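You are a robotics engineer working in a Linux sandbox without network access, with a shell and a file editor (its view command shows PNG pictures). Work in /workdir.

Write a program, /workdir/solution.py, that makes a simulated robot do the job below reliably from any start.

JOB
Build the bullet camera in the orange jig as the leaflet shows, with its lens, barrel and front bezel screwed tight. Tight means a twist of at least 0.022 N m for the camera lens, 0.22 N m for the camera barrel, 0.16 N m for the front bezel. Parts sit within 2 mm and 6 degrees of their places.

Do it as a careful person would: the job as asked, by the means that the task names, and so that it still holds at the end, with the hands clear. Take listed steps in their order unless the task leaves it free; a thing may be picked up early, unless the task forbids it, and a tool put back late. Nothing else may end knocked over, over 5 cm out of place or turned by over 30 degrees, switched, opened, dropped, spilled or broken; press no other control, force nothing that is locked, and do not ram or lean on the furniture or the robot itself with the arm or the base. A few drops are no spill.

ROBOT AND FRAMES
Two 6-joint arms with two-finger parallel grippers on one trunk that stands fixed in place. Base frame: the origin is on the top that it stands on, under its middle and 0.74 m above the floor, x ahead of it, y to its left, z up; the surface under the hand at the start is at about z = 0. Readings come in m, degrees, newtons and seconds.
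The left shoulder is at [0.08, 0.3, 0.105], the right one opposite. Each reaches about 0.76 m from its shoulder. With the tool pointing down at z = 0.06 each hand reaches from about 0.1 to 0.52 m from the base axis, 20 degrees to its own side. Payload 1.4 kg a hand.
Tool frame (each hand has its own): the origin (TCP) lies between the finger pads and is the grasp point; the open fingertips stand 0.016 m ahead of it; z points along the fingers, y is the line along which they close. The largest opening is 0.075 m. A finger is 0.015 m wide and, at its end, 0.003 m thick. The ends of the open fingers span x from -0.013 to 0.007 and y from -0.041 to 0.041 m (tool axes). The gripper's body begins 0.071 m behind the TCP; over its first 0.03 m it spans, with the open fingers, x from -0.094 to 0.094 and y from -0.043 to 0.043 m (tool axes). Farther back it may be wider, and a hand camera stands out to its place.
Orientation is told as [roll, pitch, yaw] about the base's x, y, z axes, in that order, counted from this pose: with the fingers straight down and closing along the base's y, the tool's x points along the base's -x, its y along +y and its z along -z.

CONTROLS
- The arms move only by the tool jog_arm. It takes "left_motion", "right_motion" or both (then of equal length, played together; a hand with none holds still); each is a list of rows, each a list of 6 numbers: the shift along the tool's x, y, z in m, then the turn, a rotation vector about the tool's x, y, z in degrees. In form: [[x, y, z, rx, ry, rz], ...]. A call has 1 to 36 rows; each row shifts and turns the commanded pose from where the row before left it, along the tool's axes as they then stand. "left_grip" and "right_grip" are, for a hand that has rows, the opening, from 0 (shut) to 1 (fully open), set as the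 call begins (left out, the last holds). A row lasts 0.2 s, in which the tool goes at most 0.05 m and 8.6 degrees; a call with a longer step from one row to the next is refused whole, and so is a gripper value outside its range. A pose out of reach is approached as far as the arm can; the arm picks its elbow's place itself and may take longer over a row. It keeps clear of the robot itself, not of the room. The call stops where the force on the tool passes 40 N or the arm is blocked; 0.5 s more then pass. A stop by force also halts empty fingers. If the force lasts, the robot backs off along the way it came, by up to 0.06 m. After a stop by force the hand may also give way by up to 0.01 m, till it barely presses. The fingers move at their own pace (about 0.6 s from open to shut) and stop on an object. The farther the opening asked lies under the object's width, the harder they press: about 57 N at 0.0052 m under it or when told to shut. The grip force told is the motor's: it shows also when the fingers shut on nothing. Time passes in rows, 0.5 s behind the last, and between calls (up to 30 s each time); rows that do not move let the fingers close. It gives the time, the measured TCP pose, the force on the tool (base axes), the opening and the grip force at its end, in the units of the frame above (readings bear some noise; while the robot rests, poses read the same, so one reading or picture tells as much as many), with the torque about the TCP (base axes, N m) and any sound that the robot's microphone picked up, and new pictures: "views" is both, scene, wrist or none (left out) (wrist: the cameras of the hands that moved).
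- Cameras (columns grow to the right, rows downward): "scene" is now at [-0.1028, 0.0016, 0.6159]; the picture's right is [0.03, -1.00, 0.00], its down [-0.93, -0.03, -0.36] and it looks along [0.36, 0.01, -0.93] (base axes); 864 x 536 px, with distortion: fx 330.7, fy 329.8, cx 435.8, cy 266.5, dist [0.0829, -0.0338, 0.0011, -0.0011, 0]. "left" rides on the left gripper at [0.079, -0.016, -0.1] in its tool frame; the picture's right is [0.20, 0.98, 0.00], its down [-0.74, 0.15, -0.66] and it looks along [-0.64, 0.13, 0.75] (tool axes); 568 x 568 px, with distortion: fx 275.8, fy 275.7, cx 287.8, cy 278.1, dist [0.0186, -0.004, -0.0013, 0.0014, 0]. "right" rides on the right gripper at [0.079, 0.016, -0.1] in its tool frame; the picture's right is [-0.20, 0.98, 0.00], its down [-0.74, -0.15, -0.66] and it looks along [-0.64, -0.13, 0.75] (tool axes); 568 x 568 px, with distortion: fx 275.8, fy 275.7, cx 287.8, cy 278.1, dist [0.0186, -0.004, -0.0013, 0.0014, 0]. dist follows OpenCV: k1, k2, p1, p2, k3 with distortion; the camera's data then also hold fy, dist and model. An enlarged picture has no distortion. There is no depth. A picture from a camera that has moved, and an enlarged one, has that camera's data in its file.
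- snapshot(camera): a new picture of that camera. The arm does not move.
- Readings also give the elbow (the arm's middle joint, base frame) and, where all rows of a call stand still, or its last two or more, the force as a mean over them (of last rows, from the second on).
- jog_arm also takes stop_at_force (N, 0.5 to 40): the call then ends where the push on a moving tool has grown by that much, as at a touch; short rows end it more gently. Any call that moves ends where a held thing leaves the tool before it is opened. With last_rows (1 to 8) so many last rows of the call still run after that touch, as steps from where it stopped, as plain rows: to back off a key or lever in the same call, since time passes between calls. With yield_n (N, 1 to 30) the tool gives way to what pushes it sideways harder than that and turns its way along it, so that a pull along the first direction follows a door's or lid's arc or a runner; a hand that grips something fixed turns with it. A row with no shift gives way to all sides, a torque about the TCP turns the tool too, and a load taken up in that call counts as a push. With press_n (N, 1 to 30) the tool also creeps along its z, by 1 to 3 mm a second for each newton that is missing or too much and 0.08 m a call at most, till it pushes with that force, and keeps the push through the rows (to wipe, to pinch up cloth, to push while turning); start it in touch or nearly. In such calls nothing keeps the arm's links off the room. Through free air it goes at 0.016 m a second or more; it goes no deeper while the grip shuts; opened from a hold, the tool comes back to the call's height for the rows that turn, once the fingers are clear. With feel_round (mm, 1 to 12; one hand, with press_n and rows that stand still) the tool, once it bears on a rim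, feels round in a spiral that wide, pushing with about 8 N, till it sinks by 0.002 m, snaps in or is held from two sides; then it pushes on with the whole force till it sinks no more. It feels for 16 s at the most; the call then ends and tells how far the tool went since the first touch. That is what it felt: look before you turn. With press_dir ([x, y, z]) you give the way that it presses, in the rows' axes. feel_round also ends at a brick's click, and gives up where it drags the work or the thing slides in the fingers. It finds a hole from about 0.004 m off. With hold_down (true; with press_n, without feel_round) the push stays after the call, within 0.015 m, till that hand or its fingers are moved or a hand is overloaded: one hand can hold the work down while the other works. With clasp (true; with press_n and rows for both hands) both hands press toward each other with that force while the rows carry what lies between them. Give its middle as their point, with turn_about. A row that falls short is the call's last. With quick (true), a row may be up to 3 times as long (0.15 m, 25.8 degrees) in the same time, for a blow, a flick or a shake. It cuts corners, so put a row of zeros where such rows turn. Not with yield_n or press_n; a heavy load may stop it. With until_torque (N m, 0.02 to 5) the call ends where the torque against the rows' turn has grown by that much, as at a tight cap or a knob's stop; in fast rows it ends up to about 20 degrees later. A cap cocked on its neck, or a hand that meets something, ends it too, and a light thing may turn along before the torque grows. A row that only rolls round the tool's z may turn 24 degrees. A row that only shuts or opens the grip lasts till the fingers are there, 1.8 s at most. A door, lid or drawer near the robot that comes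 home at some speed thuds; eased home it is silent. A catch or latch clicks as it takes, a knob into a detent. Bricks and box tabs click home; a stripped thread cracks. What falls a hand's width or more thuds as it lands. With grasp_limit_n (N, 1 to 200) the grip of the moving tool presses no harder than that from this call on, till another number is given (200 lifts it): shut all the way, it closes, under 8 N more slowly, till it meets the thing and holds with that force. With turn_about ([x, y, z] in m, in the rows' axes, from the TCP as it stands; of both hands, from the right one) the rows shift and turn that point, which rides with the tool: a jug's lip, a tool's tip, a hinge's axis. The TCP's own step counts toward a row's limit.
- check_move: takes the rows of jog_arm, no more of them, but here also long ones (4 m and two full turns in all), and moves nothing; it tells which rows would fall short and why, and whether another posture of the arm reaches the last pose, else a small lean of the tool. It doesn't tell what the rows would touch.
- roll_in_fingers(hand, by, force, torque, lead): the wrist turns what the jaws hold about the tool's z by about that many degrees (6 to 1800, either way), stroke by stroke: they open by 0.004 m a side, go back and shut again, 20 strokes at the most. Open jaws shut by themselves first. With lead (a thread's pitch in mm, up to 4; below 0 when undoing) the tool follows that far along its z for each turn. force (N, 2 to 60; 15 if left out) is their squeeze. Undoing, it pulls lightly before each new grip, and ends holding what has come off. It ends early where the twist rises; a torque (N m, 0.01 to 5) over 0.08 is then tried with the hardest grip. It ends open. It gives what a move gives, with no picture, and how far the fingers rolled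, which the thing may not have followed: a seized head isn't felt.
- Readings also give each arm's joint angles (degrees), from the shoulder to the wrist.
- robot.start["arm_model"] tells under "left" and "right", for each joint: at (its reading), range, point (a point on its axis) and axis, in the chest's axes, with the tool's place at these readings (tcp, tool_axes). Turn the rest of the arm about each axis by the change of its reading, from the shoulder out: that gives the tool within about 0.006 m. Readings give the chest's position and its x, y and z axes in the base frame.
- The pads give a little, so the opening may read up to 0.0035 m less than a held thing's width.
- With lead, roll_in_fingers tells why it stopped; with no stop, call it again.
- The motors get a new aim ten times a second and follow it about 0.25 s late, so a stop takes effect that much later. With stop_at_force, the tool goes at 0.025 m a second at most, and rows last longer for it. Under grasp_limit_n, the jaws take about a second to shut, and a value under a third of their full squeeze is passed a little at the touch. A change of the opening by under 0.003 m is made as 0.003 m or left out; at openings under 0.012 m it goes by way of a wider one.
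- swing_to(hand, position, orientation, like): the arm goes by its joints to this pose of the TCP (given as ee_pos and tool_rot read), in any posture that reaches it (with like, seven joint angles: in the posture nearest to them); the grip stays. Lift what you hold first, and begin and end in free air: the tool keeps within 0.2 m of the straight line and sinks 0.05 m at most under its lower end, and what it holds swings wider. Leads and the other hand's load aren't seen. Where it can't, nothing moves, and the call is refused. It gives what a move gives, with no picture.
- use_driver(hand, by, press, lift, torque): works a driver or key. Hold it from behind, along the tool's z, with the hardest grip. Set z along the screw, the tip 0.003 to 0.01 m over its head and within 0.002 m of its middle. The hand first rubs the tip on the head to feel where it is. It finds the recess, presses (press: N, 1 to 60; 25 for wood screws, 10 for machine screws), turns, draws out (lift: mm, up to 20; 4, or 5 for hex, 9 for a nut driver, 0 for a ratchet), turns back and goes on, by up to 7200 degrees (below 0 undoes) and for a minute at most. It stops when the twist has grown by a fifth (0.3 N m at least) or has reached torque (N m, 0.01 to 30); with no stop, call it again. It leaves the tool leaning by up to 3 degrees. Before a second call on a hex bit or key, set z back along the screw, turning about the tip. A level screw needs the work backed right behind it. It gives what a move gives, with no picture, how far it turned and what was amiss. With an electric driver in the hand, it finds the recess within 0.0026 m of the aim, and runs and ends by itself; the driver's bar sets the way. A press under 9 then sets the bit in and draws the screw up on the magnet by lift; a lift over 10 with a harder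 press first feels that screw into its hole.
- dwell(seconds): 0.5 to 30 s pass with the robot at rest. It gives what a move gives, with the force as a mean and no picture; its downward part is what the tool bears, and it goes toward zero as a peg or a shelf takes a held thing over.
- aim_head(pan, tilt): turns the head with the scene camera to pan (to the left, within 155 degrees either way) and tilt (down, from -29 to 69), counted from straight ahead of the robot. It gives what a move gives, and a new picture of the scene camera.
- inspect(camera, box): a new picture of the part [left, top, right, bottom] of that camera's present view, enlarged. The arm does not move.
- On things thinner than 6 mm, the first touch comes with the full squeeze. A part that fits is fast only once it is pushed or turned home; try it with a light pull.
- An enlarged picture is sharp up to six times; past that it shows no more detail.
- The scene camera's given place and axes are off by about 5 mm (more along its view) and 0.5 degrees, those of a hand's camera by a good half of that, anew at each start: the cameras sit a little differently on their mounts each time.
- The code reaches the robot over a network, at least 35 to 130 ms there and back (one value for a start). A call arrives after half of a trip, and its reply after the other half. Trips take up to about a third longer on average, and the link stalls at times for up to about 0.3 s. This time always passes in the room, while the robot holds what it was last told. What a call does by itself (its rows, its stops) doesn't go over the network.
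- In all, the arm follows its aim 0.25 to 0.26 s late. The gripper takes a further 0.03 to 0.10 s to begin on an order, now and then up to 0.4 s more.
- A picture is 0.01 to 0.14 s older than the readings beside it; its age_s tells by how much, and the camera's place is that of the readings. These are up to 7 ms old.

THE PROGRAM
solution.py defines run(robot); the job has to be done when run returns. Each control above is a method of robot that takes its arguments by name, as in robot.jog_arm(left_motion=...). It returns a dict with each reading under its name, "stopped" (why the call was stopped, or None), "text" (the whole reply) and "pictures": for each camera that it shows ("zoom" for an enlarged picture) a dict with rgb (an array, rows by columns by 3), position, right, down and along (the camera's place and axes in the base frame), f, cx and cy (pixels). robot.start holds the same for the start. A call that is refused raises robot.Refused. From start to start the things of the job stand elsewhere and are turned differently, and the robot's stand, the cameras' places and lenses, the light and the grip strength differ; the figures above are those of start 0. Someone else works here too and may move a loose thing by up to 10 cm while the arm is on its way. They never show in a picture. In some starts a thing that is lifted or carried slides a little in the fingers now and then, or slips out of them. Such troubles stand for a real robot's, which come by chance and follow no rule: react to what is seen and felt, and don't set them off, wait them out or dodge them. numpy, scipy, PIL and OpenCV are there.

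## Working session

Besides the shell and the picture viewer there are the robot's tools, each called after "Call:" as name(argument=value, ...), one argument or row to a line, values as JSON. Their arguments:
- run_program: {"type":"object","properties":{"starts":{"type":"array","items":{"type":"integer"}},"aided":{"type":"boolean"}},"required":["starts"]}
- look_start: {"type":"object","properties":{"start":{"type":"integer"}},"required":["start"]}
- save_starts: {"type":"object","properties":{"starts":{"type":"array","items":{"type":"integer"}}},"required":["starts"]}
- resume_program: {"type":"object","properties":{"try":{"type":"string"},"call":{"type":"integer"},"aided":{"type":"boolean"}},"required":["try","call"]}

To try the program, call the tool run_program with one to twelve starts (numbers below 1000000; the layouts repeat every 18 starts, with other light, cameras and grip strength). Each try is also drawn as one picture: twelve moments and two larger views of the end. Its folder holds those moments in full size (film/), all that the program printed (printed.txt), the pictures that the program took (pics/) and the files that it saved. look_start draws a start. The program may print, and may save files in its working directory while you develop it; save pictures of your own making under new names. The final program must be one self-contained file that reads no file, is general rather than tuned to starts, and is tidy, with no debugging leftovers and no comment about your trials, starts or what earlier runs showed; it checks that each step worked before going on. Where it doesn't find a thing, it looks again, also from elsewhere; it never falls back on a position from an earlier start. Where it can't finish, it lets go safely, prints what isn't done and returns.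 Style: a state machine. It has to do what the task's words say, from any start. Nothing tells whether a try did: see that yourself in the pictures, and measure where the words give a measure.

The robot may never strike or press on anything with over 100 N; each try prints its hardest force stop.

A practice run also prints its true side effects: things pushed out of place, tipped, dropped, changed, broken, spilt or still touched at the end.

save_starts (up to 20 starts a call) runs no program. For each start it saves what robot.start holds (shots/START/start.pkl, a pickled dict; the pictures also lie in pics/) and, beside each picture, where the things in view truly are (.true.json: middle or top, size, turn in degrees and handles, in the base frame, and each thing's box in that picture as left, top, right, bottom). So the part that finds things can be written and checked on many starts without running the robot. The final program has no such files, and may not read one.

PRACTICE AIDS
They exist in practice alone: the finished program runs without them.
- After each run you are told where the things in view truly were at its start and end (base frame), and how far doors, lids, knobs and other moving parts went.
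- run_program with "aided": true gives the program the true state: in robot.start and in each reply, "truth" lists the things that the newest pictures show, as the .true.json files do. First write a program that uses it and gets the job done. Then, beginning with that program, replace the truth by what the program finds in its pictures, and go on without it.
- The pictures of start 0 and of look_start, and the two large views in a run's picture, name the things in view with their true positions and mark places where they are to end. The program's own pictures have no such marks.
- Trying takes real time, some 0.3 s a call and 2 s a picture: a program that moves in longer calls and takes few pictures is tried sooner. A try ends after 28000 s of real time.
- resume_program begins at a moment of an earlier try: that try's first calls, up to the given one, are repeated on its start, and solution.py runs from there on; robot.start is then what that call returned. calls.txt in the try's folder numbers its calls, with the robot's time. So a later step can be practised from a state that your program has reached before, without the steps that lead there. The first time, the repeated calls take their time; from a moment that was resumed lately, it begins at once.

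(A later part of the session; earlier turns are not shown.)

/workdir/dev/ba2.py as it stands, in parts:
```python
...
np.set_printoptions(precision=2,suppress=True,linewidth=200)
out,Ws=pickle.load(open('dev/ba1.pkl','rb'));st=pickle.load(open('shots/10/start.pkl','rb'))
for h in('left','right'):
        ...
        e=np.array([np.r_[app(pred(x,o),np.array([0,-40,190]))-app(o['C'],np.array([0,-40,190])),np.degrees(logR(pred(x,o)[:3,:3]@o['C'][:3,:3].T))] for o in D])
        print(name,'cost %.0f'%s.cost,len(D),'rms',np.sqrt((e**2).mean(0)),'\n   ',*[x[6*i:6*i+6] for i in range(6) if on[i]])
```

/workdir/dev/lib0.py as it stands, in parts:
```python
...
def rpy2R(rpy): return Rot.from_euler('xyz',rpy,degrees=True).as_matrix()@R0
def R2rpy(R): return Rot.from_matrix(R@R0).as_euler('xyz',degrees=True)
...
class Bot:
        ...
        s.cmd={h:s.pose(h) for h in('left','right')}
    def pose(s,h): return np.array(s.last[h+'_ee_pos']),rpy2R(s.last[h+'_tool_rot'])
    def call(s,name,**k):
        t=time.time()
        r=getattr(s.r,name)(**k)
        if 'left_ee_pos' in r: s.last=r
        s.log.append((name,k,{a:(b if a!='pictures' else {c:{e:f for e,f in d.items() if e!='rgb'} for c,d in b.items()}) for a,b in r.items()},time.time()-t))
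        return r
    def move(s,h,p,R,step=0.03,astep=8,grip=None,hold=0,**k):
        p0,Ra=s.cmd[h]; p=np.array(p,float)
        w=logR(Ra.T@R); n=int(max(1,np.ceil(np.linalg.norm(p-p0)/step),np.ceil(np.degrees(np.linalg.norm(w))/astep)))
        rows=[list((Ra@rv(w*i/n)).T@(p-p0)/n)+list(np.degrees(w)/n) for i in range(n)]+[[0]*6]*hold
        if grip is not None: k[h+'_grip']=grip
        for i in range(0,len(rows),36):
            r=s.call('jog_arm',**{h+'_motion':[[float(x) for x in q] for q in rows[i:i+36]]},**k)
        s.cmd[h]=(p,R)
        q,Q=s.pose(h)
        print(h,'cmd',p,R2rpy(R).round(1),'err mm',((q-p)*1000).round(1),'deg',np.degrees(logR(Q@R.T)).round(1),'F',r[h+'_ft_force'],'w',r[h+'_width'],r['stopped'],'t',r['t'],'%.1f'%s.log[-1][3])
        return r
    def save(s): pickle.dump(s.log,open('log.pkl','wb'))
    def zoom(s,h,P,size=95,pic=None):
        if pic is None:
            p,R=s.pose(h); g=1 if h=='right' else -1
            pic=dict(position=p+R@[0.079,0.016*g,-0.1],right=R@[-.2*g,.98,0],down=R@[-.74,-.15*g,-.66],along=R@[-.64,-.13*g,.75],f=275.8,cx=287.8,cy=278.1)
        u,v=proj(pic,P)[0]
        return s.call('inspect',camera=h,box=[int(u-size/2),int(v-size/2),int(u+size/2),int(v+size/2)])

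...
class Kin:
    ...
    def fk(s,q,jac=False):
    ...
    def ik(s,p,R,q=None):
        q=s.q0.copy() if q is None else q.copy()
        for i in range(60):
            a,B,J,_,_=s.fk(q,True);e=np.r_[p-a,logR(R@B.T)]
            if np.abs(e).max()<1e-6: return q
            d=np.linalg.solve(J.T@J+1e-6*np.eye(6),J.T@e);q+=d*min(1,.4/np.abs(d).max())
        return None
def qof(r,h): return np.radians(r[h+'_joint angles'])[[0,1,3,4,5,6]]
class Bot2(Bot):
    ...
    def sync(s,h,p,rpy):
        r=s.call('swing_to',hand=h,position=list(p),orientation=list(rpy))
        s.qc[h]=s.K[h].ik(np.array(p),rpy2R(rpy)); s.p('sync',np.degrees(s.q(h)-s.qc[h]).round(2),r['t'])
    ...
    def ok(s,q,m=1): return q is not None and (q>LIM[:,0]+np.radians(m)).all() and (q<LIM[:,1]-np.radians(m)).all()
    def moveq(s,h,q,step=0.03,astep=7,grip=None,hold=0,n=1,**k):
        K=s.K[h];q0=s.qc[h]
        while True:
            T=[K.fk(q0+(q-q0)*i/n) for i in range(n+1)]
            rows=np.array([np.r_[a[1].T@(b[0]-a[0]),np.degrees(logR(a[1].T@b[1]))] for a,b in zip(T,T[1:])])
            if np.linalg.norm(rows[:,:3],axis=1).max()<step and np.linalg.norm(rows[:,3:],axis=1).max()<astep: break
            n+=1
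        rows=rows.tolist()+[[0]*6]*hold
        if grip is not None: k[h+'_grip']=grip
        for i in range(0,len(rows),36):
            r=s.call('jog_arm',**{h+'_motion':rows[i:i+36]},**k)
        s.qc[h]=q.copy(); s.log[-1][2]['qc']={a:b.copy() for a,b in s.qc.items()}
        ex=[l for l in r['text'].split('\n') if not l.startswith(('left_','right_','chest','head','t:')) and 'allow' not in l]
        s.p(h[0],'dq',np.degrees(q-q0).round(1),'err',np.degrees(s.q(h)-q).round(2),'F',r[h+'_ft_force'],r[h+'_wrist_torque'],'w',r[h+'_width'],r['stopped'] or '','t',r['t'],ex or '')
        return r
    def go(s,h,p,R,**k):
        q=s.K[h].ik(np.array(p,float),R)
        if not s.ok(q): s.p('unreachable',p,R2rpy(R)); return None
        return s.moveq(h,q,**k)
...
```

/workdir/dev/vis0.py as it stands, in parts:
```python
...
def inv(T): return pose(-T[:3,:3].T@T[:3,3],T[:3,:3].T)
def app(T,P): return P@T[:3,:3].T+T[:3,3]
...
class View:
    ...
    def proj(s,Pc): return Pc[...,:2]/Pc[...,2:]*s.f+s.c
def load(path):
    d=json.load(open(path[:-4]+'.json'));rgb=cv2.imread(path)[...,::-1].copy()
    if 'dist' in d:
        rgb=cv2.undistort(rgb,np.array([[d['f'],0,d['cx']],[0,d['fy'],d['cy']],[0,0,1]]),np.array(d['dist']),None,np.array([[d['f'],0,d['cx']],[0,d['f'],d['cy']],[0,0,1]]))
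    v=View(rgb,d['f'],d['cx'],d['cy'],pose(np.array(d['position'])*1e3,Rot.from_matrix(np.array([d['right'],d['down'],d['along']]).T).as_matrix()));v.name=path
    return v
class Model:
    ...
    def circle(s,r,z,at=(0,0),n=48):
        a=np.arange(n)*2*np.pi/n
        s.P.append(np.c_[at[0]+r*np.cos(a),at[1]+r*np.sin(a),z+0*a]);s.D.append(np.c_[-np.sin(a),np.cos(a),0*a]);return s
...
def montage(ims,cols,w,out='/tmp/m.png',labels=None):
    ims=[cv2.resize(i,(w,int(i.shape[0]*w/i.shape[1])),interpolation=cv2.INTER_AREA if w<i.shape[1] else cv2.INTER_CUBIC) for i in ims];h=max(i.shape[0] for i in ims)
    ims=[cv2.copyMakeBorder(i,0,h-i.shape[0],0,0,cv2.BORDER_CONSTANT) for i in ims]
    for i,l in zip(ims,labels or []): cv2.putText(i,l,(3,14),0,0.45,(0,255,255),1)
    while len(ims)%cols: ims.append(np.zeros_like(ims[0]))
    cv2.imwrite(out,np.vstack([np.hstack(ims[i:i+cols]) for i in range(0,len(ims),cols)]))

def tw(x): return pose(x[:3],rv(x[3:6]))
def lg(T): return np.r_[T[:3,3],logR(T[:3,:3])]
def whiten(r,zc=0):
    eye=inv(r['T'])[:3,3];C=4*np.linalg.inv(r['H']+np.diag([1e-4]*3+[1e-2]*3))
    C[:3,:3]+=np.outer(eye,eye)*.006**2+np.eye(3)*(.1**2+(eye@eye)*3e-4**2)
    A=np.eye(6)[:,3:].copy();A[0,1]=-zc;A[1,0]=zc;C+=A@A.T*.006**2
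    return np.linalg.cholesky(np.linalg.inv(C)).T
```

```bash
cd /workdir; export OMP_NUM_THREADS=1 OPENBLAS_NUM_THREADS=1; cat > dev/ba3.py <<'EOF'
from dims import *
import lib0
np.set_printoptions(precision=2,suppress=True,linewidth=200)
out,Ws=pickle.load(open('dev/ba1.pkl','rb'));st=pickle.load(open('shots/10/start.pkl','rb'))
u=np.array([1,1,1,1/57.3,1/57.3,1/57.3])
for h in('left','right'):
    K=lib0.Kin(st,h);D=[o for o in out if o['h']==h and len(o['found'])>=3]
    E=tw(np.mean([lg(inv(pose(np.array(o['last'][h+'_ee_pos'])*1e3,lib0.rpy2R(o['last'][h+'_tool_rot'])))@o['Cr']) for o in D],0))
    for o in D:
        T=o['Cr']@inv(E);l=o['last'];o['q']=K.ik(T[:3,3]/1e3,T[:3,:3],lib0.qof(l,h));p,R,J,ax,pt=K.fk(o['q'],True)
        o['tau']=J.T@np.r_[l[h+'_ft_force'],l[h+'_wrist_torque']]
        ms=[(1,1.47,(pt[1]+pt[2])/2),(2,.98,(pt[2]+pt[3])/2),(3,.47,(pt[3]+pt[4])/2),(4,.4,pt[5]),(5,.7,p-R[:,2]*.09-R[:,0]*.03)]
        o['g']=np.array([sum(m*9.81*np.cross(c-pt[j],[0,0,-1])@ax[j] for k,m,c in ms if k>=j) for j in range(6)])
    def pred(x,o):
        dq=o['q']-K.q0
        p,R=K.fk(o['q']+np.radians(x[:6]+x[18:24]*o['g']+x[24:30]*np.sign(o['tau'])+x[30:36]*np.sin(dq)+x[36:42]*(np.cos(dq)-1)))
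        return tw(x[12:18]*u)@pose(p*1e3,R)@E@tw(x[6:12]*u)
    for name,on in(("base",[1,1,1,0,0,0,0]),("sag",[1,1,1,1,0,0,0]),("sin",[1,1,1,0,0,1,1]),("sag+bl",[1,1,1,1,1,0,0]),("all",[1,1,1,1,1,1,1])):
        sd=np.r_[np.r_[[3]*6,2,2,4,.4,.4,.4,30,30,30,3,3,3,[1]*24]*(np.repeat(on,6)+1e-5),[.4,.4,3]*14]
        def res(x):
            y=x*sd;W=[pose(y[42+3*i:][:3])@Ws[i] for i in range(14)];o_=[x]
            for o in D:
                C=inv(pred(y,o))
                if 'S' not in o: o['S']=[whiten(dict(T=T,H=H),10) for i,T,H,s in o['found']]
                for (i,T,H,s),S in zip(o['found'],o['S']):
                    d=inv(T)@C@W[i];o_.append(S@np.r_[d[:3,3],cv2.Rodrigues(d[:3,:3])[0].ravel()])
            return np.concatenate(o_)
        s=least_squares(res,np.zeros(len(sd)),loss='soft_l1',f_scale=1.5,max_nfev=25);x=s.x*sd
        print(h,name,'cost %.0f'%s.cost,len(s.fun),'\n   ',*[x[6*i:6*i+6] for i in range(7) if on[i]])
    print('dz',x[44::3])
    W=[pose(x[42+3*i:][:3])@Ws[i] for i in range(14)];es=[]
    for o in D:
        C=pred(x,o);c=pose([0,-40,190])
        rs=lambda y:np.concatenate([S@lg(inv(T)@inv(C@c@tw(y*u)@inv(c))@W[i]) for (i,T,H,s),S in zip(o['found'],o['S'])])
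        es.append(least_squares(rs,np.zeros(6),loss='cauchy').x)
    print('rms',np.sqrt(np.mean(np.square(es),0)))
EOF
time python3 dev/ba3.py
cat > solution.py <<'EOF'
import sys; sys.path.insert(0,'/workdir/dev')
from lib0 import *
def run(robot):
    b=Bot2(robot); h='right'; K=b.K[h]
    def err(): return ((b.pose(h)[0]-K.fk(b.qc[h])[0])*1e3).round(1)
    rng=np.random.default_rng(1)
    for mode in range(4):
      b.sync(h,[.3,-.25,.12],[0,0,30])
      for i in range(5):
        R=rpy2R([0,0,rng.uniform(-30,90)]);p=np.array([rng.uniform(.22,.3),rng.uniform(-.12,0),.08])
        b.go(h,p+[0,0,.03],R);e=[err()]
        if mode==0:
            for k in range(4): p[2]-=1e-5; b.go(h,p+[0,0,.03],R,n=5);e.append(err())
        if mode==1:
            for k in range(4): p[2]-=3e-4; b.go(h,p+[0,0,.03],R,n=1);e.append(err())
        if mode==2:
            for k in range(4): p[2]-=8e-3; b.go(h,p+[0,0,.03],R,n=12);e.append(err())
        if mode==3:
            for k in range(4): p[2]-=4e-3; b.go(h,p+[0,0,.03],R,n=2);e.append(err())
        b.p('#',mode,*e,b.last['t'])
    b.save()
EOF
```

```text
left base cost 1553 1296 
    [-0.03  0.31  0.22  1.34  0.65 -0.88] [ 2.26  1.88 -8.92 -0.23  0.16 -0.06] [ 6.58 -0.1  -9.35  0.19 -1.01 -0.31]
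left sag cost 1314 1296 
    [-0.02  0.63  1.44  0.92  0.65 -0.87] [ 2.18 -2.31 -4.46 -0.17  0.18 -0.02] [ 5.74  0.3  -1.73  0.17 -1.03 -0.27] [-0.   -0.01 -0.23  1.05  0.59  3.58]
left sin cost 1244 1296 
    [-0.07  0.54 -1.52  2.58  0.63 -0.86] [ 2.32 -0.67 -6.31 -0.15  0.16 -0.05] [  5.9    0.71 -11.06   0.31  -0.88  -0.23] [ 0.3   0.16  0.41 -1.19  0.03 -0.09] [ 0.3   0.62  0.02  3.34 -2.79 -0.01]
left sag+bl cost 1205 1296 
    [-0.06  0.54  0.62  1.01  0.64 -0.92] [ 2.04 -2.54 -4.31 -0.2   0.2   0.01] [ 6.25 -0.25 -1.69  0.1  -1.12 -0.27] [ 0.    0.01 -0.06  0.94  0.99  3.49] [ 0.04 -0.02  0.02 -0.02  0.04 -0.02]
left all cost 1085 1296 
    [-0.12  3.74 -1.96  1.35  0.61 -0.88] [ 2.25 -3.24 -3.98 -0.12  0.19 -0.01] [ 6.37  0.22 -1.91  0.2  -1.02 -0.2 ] [-0.   -0.35  0.33  0.77  1.35  3.27] [ 0.05  0.    0.    0.    0.04 -0.03] [ 0.42  3.03  0.39 -0.04  0.05 -0.06] [ 0.41  2.26 -0.26  2.93 -3.24  0.05]
dz [ 3.82  0.   -0.91 -0.34 -0.57 -0.64  0.53 -0.67 -0.99  0.63  0.16  1.3  -0.24 -1.2 ]
rms [0.49 0.47 0.44 0.14 0.17 0.12]
right base cost 1438 1296 
    [-0.91  0.36 -0.13  4.27 -2.8   0.8 ] [-0.2   0.27  0.29 -0.27  0.17  0.2 ] [ 18.1   -3.53 -11.07  -0.27  -0.56  -0.06]
right sag cost 1257 1296 
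    [-0.84 -0.04 -0.27  3.74 -2.63  0.99] [-0.21 -2.11  4.   -0.07  0.17  0.19] [18.24 -3.26 -4.4  -0.04 -0.64  0.04] [0.   0.05 0.13 0.68 0.49 0.06]
right sin cost 1230 1296 
    [-0.93  0.39 -1.63  5.65 -2.64  1.04] [-0.12 -2.49  4.54 -0.16  0.17  0.18] [ 18.85  -3.07 -12.77  -0.11  -0.59  -0.03] [ 0.53  0.1  -0.06 -2.23 -0.54 -0.01] [ 0.62  0.78 -0.21  6.5   2.91  0.09]
right sag+bl cost 1072 1296 
    [-0.83  0.39 -0.23  3.71 -2.67  0.95] [-0.28 -3.08  4.71 -0.14  0.18  0.21] [17.88 -3.74 -3.06 -0.04 -0.7   0.01] [-0.    0.03  0.08  0.78  0.93  0.44] [ 0.05 -0.02 -0.   -0.    0.04 -0.03]
right all cost 1028 1296 
    [-0.89 -0.64  0.02  3.29 -2.68  0.95] [-0.27 -3.38  4.93 -0.07  0.17  0.2 ] [18.43 -3.3  -0.99  0.   -0.76 -0.02] [-0.    0.14  0.13  1.1   1.51  0.48] [ 0.05 -0.01 -0.01 -0.    0.04 -0.04] [ 0.01 -0.89  0.03 -0.29  0.27  0.01] [-0.17  1.02 -0.71  7.68  0.16  0.03]
dz [ 2.64  0.    0.62 -0.03 -0.    0.21  0.03 -0.15 -0.21 -0.97 -1.11 -0.42  0.09 -0.38]
rms [0.49 0.43 0.45 0.11 0.12 0.11]
real	4m6.295s
user	4m5.600s
sys	0m0.261s
```

Call:
run_program(
  starts=[10],
  aided=true,
)

```text
start 10: the program ran to its end; ended at 180 s after 104 calls; force stops 0; side effects: none; picture: runs/007_start10/film.png
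truly, at the start (base frame, m): tail cap middle [0.389, -0.106, 0.039], turned -26.0 degrees; sealing ring middle [0.296, 0.307, 0.018], turned -96.0 degrees; power board middle [0.204, 0.228, 0.021], turned -96.0 degrees; sensor board middle [0.375, 0.039, 0.007], turned -68.0 degrees; diode ring middle [0.287, 0.219, 0.019], turned -96.0 degrees; lens hood middle [0.207, 0.08, 0.009], turned 81.0 degrees; brass spacer middle [0.111, -0.101, 0.006], turned 99.0 degrees; nylon spacer middle [0.214, 0.018, 0.007], turned -37.0 degrees; brass spacer middle [0.14, 0.084, 0.006], turned -100.0 degrees; nylon spacer middle [0.457, -0.108, 0.007], turned 22.0 degrees; camera lens middle [0.241, -0.179, 0.024], turned 87.0 degrees; camera barrel middle [0.407, -0.207, 0.033], turned 78.0 degrees; front bezel middle [0.413, 0.163, 0.007], turned -17.0 degrees; ribbed parts board middle [0.25, 0.268, 0.008], turned -96.0 degrees; leaflet middle [0.581, 0.139, 0.133], turned -88.0 degrees; peg board middle [0.268, -0.13, 0.008], turned -93.0 degrees
truly, at the end (base frame, m): tail cap middle [0.389, -0.106, 0.039], turned -26.0 degrees; sealing ring middle [0.296, 0.307, 0.018], turned -96.0 degrees; power board middle [0.204, 0.228, 0.021], turned -96.0 degrees; sensor board middle [0.375, 0.039, 0.007], turned -68.0 degrees; diode ring middle [0.287, 0.219, 0.019], turned -96.0 degrees; lens hood middle [0.207, 0.08, 0.009], turned 81.0 degrees; brass spacer middle [0.111, -0.101, 0.006], turned 99.0 degrees; nylon spacer middle [0.214, 0.018, 0.007], turned -37.0 degrees; brass spacer middle [0.14, 0.084, 0.006], turned -100.0 degrees; nylon spacer middle [0.457, -0.108, 0.007], turned 22.0 degrees; camera lens middle [0.241, -0.179, 0.024], turned 87.0 degrees; camera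 barrel middle [0.407, -0.207, 0.033], turned 78.0 degrees; front bezel middle [0.413, 0.163, 0.007], turned -17.0 degrees; peg board middle [0.268, -0.13, 0.008], turned -93.0 degrees; ribbed parts board middle [0.25, 0.268, 0.008], turned -96.0 degrees; leaflet middle [0.581, 0.139, 0.133], turned -88.0 degrees
```

```bash
cd /workdir; grep '#' runs/007*/log.txt
```

```text
# 0 [-0.2  0.4  2. ] [-0.   0.5  1.9] [-0.   0.5  1.9] [0.1 0.5 2. ] [0.1 0.5 2. ] 9.4
# 0 [-0.2 -0.1 -0.3] [-0.3  0.  -0.4] [-0.3 -0.1 -0.4] [-0.3 -0.1 -0.4] [-0.4 -0.1 -0.4] 18.1
# 0 [-0.6 -0.8 -0.7] [-0.5 -0.7 -0.6] [-0.5 -0.7 -0.6] [-0.5 -0.7 -0.6] [-0.4 -0.7 -0.6] 25.8
# 0 [-0.7  0.2 -0.5] [-0.9  0.1 -0.5] [-0.9  0.1 -0.6] [-0.9  0.1 -0.6] [-0.9  0.1 -0.6] 35.6
# 0 [0.  0.8 0.3] [0.1 0.9 0.4] [0.1 0.9 0.4] [0.2 0.9 0.4] [0.2 0.9 0.4] 43.9
# 1 [-1.4  1.8 -0.5] [-1.4  1.8 -0.1] [-1.7  1.  -0.6] [-1.7  0.8 -0.4] [-1.  -0.1  0.6] 50.2
# 1 [-0.5 -0.4  1.1] [-0.6  0.1  1.5] [-0.6  0.1  1.8] [-0.7  0.1  2.1] [-0.4  0.1  0.8] 55.1
# 1 [0.3 1.4 0.9] [1.  1.  0.8] [0.4 0.7 0.9] [0.5 0.6 1. ] [ 0.6  0.4 -0.2] 59.4
# 1 [ 0.3 -0.  -0.4] [ 0.1 -0.2 -0.2] [ 0.1 -0.2  0.1] [-0.1 -0.4  0. ] [-0.1 -0.4  0.3] 65.7
# 1 [-0.5 -0.2  0.2] [-0.5 -0.2  0.5] [-0.4 -0.3  0.4] [-0.4 -0.3  0.7] [ 0.6 -0.6  0.2] 72.1
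# 2 [-2.6 -2.2  1.5] [-1.2  0.8  0.7] [-0.7 -0.2 -0.5] [-0.6  0.5 -1.3] [-1.2  0.5 -1.2] 87.6
# 2 [ 0.2  1.4 -2.7] [ 0.5 -0.5 -2.4] [-0.8 -0.5 -3.4] [-0.6 -0.2 -2.2] [-0.2 -0.4 -2.5] 101.3
# 2 [ 0.4 -0.9 -3.6] [-0.8 -0.2 -3. ] [-0.3 -0.2 -4.1] [-0.3 -0.6 -4.4] [ 0.2  0.3 -4.1] 116.9
# 2 [-0.4 -1.8 -3.7] [ 0.3 -0.9 -4.7] [-0.2 -0.9 -5.2] [-0.8 -1.  -5.6] [-0.1 -1.  -5.7] 130.0
# 2 [ 0.3 -0.3 -7.1] [-0.4 -0.8 -7.4] [-0.5 -0.5 -7. ] [ 0.2  1.2 -7.8] [-1.   0.4 -7.4] 144.6
# 3 [0.4 0.6 0.4] [0.5 0.7 1.2] [ 0.3 -0.1  1.2] [-0.1 -0.2  0.7] [-1.3 -0.4 -0.4] 152.4
# 3 [-0.4 -1.  -0.9] [-0.4 -0.9  0.2] [-0.9 -0.8  0.4] [-0.6 -0.3  0.9] [-0.6  0.5  0.7] 158.5
# 3 [ 0.6 -0.1 -0.7] [ 0.7 -0.5  0.5] [ 0.1 -0.5  0.7] [-0.5 -0.2  1. ] [-1.  -0.7  0.9] 165.4
# 3 [0.3 0.7 1.3] [-0.2 -0.7  1.5] [ 0.3 -0.   2.9] [-0.4  0.1  1.7] [ 0.5 -0.1  2.3] 172.4
# 3 [-1.1  0.3  1.5] [-0.9 -0.7  2.1] [-1.4 -0.9  1.3] [-0.7 -0.2  0.9] [-0.6 -0.5  1.7] 179.5
```

```bash
cd /workdir; cat > solution.py <<'EOF'
import sys; sys.path.insert(0,'/workdir/dev')
from lib0 import *
def run(robot):
    b=Bot2(robot); h='right'; K=b.K[h]
    b.sync('left',[.25,.45,.14],[0,0,30])
    pic=b.call('aim_head',pan=-15,tilt=40)['pictures']['scene']
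    eye=pic['position']
    for ax in (1,-1,0,3):
        best=None
        rng=np.random.default_rng(0)
        for i in range(300):
            p=np.array([rng.uniform(.15,.4),rng.uniform(-.3,0.1),rng.uniform(.2,.4)]);d=eye-p;d/=np.linalg.norm(d)
            z=np.cross(d,rng.normal(size=3));z/=np.linalg.norm(z)
            if abs(ax)==1: y=d*ax;x=np.cross(y,z)
            else: x=d*(1 if ax==0 else -1);y=np.cross(z,x)
            q=K.ik(p,np.c_[x,y,z])
            if b.ok(q,6) and z[2]<.1: best=(p,np.c_[x,y,z]);break
        if best is None: continue
        b.call('swing_to',hand=h,position=list(p),orientation=list(R2rpy(best[1])));b.call('dwell',seconds=1)
        p,R=b.pose(h);b.p(p,R)
        b.zoom('scene',p-R[:,2]*.09-R[:,0]*.01,300,pic);b.log[-1][2]['tool']=(p,R);b.zoom('scene',p-R[:,2]*.02,110,pic);b.log[-1][2]['tool']=(p,R)
    b.sync(h,[.3,-.3,.12],[0,0,0])
    for g in (1,.62,.25,0):
        b.moveq(h,b.qc[h],grip=g,hold=4);b.pic(h,[170,170,410,410])
    b.save()
EOF
```

```text
(no output)
```

Call:
run_program(
  starts=[10],
  aided=true,
)

```text
start 10: the program crashed; ended at 13 s after 11 calls; force stops 0; side effects: none; picture: runs/008_start10/film.png
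truly, at the start (base frame, m): tail cap middle [0.389, -0.106, 0.039], turned -26.0 degrees; sealing ring middle [0.296, 0.307, 0.018], turned -96.0 degrees; power board middle [0.204, 0.228, 0.021], turned -96.0 degrees; sensor board middle [0.375, 0.039, 0.007], turned -68.0 degrees; diode ring middle [0.287, 0.219, 0.019], turned -96.0 degrees; lens hood middle [0.207, 0.08, 0.009], turned 81.0 degrees; brass spacer middle [0.111, -0.101, 0.006], turned 99.0 degrees; nylon spacer middle [0.214, 0.018, 0.007], turned -37.0 degrees; brass spacer middle [0.14, 0.084, 0.006], turned -100.0 degrees; nylon spacer middle [0.457, -0.108, 0.007], turned 22.0 degrees; camera lens middle [0.241, -0.179, 0.024], turned 87.0 degrees; camera barrel middle [0.407, -0.207, 0.033], turned 78.0 degrees; front bezel middle [0.413, 0.163, 0.007], turned -17.0 degrees; ribbed parts board middle [0.25, 0.268, 0.008], turned -96.0 degrees; leaflet middle [0.581, 0.139, 0.133], turned -88.0 degrees; peg board middle [0.268, -0.13, 0.008], turned -93.0 degrees
truly, at the end (base frame, m): tail cap middle [0.389, -0.106, 0.039], turned -26.0 degrees; sealing ring middle [0.296, 0.307, 0.018], turned -96.0 degrees; power board middle [0.204, 0.228, 0.021], turned -96.0 degrees; sensor board middle [0.375, 0.039, 0.007], turned -68.0 degrees; diode ring middle [0.287, 0.219, 0.019], turned -96.0 degrees; lens hood middle [0.207, 0.08, 0.009], turned 81.0 degrees; brass spacer middle [0.111, -0.101, 0.006], turned 99.0 degrees; nylon spacer middle [0.214, 0.018, 0.007], turned -37.0 degrees; brass spacer middle [0.14, 0.084, 0.006], turned -100.0 degrees; nylon spacer middle [0.457, -0.108, 0.007], turned 22.0 degrees; camera lens middle [0.241, -0.179, 0.024], turned 87.0 degrees; camera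 barrel middle [0.407, -0.207, 0.033], turned 78.0 degrees; front bezel middle [0.413, 0.163, 0.007], turned -17.0 degrees; orange fuse middle [0.246, 0.492, 0.017], turned -90.0 degrees; output plug middle [0.31, 0.492, 0.019], turned -90.0 degrees; purple fuse middle [0.246, 0.534, 0.017], turned -90.0 degrees
Traceback (most recent call last):
  File "solution.py", line 19, in run
    b.call('swing_to',hand=h,position=list(p),orientation=list(R2rpy(best[1])));b.call('dwell',seconds=1)
    ~~~~~~^^^^^^^^^^^^^^^^^^^^^^^^^^^^^^^^^^^^^^^^^^^^^^^^^^^^^^^^^^^^^^^^^^^^^
  File "/workdir/dev/lib0.py", line 23, in call
    r=getattr(s.r,name)(**k)
Refused: it found no way there; nothing moved
```

```bash
cd /workdir; cat > t.py <<'EOF'
import sys; sys.path.insert(0,'/workdir/dev')
from vis0 import *
d=glob.glob('runs/008*')[0];L=[l for l in pickle.load(open(d+'/log.pkl','rb')) if l[0]=='inspect'];fs=sorted(glob.glob(d+'/pics/*zoom.png'));ims=[]
for i,(l,f) in enumerate(zip(L,fs)):
    v=load(f);im=(255*(v.rgb[...,::-1]/255)**.55).astype(np.uint8)
    if 'tool' in l[2]:
        p,R=l[2]['tool'];T=inv(v.T)@pose(p*1e3,R);side=abs(T[2,1])>.7;s=.5 if i%2==0 else .2;a=(np.arange(600)-300)*s
        A,Z=np.meshgrid(a,a+(-100 if i%2==0 else -25));P=np.stack([A,0*A,Z] if side else [0*A,A,Z],-1);uv=v.proj(app(T,P)).astype(np.float32)
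        im=cv2.remap(im,uv[...,0],uv[...,1],cv2.INTER_LINEAR);st=100 if i%2==0 else 50
        for x in range(0,600,st):
            for y in range(0 if i%2==0 else 25,600,st): cv2.circle(im,(x,y),2,(0,0,255),-1)
        cv2.circle(im,(300,500 if i%2==0 else 425),5,(0,255,0),1)
    ims.append(im)
montage(ims,4,400)
EOF
python3 t.py; tail -4 runs/008*/log.txt | cut -c100-
```

```text
Traceback (most recent call last):
  File "/workdir/t.py", line 3, in <module>
    d=glob.glob('runs/008*')[0];L=[l for l in pickle.load(open(d+'/log.pkl','rb')) if l[0]=='inspect'];fs=sorted(glob.glob(d+'/pics/*zoom.png'));ims=[]
                                                          ~~~~^^^^^^^^^^^^^^^^^^^
FileNotFoundError: [Errno 2] No such file or directory: 'runs/008_start10/log.pkl'
```

View /tmp/m.png

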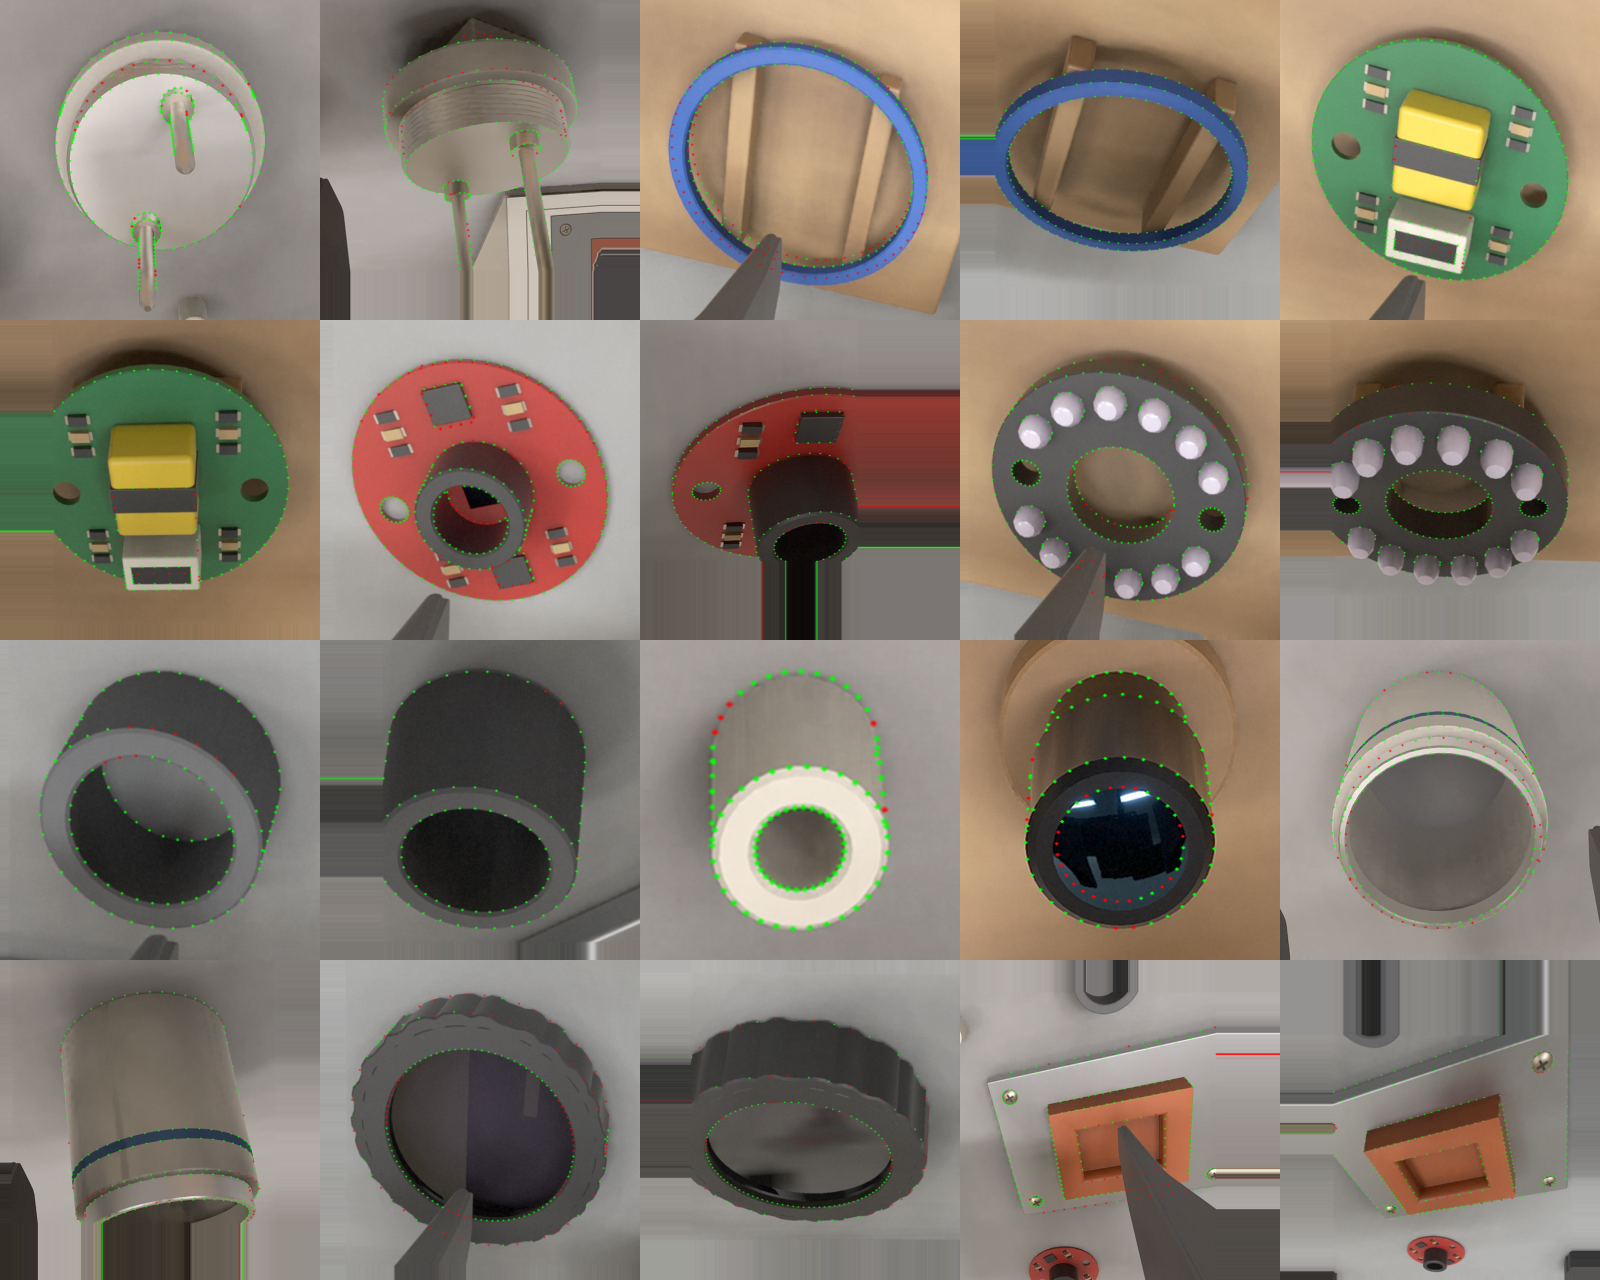

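```bash
cd /workdir; rm /tmp/m.png; sed -i "s/b.call('swing_to',hand=h,position=list(p),orientation=list(R2rpy(best\[1\])));/b.moveq(h,np.radians([20,0,70,20,90,0]));b.moveq(h,q);/; s/b.log\[-1\]\[2\]\['tool'\]=(p,R)/b.log[-1][2]['tool']=b.q(h)/g; s/    b.sync(h,\[.3,-.3,.12\],\[0,0,0\])/    b.moveq(h,np.radians([20,0,70,20,90,0]));b.go(h,[.3,-.3,.13],rpy2R([0,0,0]))/" solution.py
python3 - <<'EOF'
s=open('/workdir/t.py').read()
s=s.replace("runs/008*","runs/009*").replace("p,R=l[2]['tool'];T=inv(v.T)@pose(p*1e3,R)","p,R=K.fk(l[2]['tool']+np.radians([-0.83,0.6,0.2,4.4,-2.67,0.95]));T=inv(v.T@tw(u*[-4.22,0.67,9.2,-0.41,-0.25,0.46]))@tw(u*[17.88,-3.74,-3.06,-0.04,-0.7,0.01])@pose(p*1e3,R)")
s=s.replace("d=glob","import lib0;K=lib0.Kin(pickle.load(open('shots/10/start.pkl','rb')),'right');u=np.array([1,1,1,1/57.3,1/57.3,1/57.3])\nd=glob")
open('/workdir/t.py','w').write(s)
EOF
```

```text
(no output)
```

Call:
run_program(
  starts=[10],
  aided=true,
)

```text
start 10: the program ran to its end; ended at 52 s after 27 calls; force stops 0; side effects: none; picture: runs/009_start10/film.png
truly, at the start (base frame, m): tail cap middle [0.389, -0.106, 0.039], turned -26.0 degrees; sealing ring middle [0.296, 0.307, 0.018], turned -96.0 degrees; power board middle [0.204, 0.228, 0.021], turned -96.0 degrees; sensor board middle [0.375, 0.039, 0.007], turned -68.0 degrees; diode ring middle [0.287, 0.219, 0.019], turned -96.0 degrees; lens hood middle [0.207, 0.08, 0.009], turned 81.0 degrees; brass spacer middle [0.111, -0.101, 0.006], turned 99.0 degrees; nylon spacer middle [0.214, 0.018, 0.007], turned -37.0 degrees; brass spacer middle [0.14, 0.084, 0.006], turned -100.0 degrees; nylon spacer middle [0.457, -0.108, 0.007], turned 22.0 degrees; camera lens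 middle [0.241, -0.179, 0.024], turned 87.0 degrees; camera barrel middle [0.407, -0.207, 0.033], turned 78.0 degrees; front bezel middle [0.413, 0.163, 0.007], turned -17.0 degrees; ribbed parts board middle [0.25, 0.268, 0.008], turned -96.0 degrees; leaflet middle [0.581, 0.139, 0.133], turned -88.0 degrees; peg board middle [0.268, -0.13, 0.008], turned -93.0 degrees
truly, at the end (base frame, m): tail cap middle [0.389, -0.106, 0.039], turned -26.0 degrees; sealing ring middle [0.296, 0.307, 0.018], turned -96.0 degrees; power board middle [0.204, 0.228, 0.021], turned -96.0 degrees; sensor board middle [0.375, 0.039, 0.007], turned -68.0 degrees; diode ring middle [0.287, 0.219, 0.019], turned -96.0 degrees; lens hood middle [0.207, 0.08, 0.009], turned 81.0 degrees; brass spacer middle [0.111, -0.101, 0.006], turned 99.0 degrees; nylon spacer middle [0.214, 0.018, 0.007], turned -37.0 degrees; nylon spacer middle [0.457, -0.108, 0.007], turned 22.0 degrees; camera lens middle [0.241, -0.179, 0.024], turned 87.0 degrees; camera barrel middle [0.407, -0.207, 0.033], turned 78.0 degrees; front bezel middle [0.413, 0.163, 0.007], turned -17.0 degrees; orange fuse middle [0.246, 0.492, 0.017], turned -90.0 degrees; output plug middle [0.31, 0.492, 0.019], turned -90.0 degrees; output plug middle [0.31, 0.534, 0.019], turned -90.0 degrees; fuse stand middle [0.278, 0.555, 0.008], turned -90.0 degrees
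```

```bash
cd /workdir; python3 t.py; tail -4 runs/009*/log.txt | cut -c90-
```

```text
0.01, 0.0, 0.0] w 0.075  t 45.8 
02, -0.02, -0.01] w 0.047  t 47.7 
.01, -0.02, 0.01] w 0.019  t 49.6 
0, 0.0, -0.02] w 0.0  t 51.6 
```

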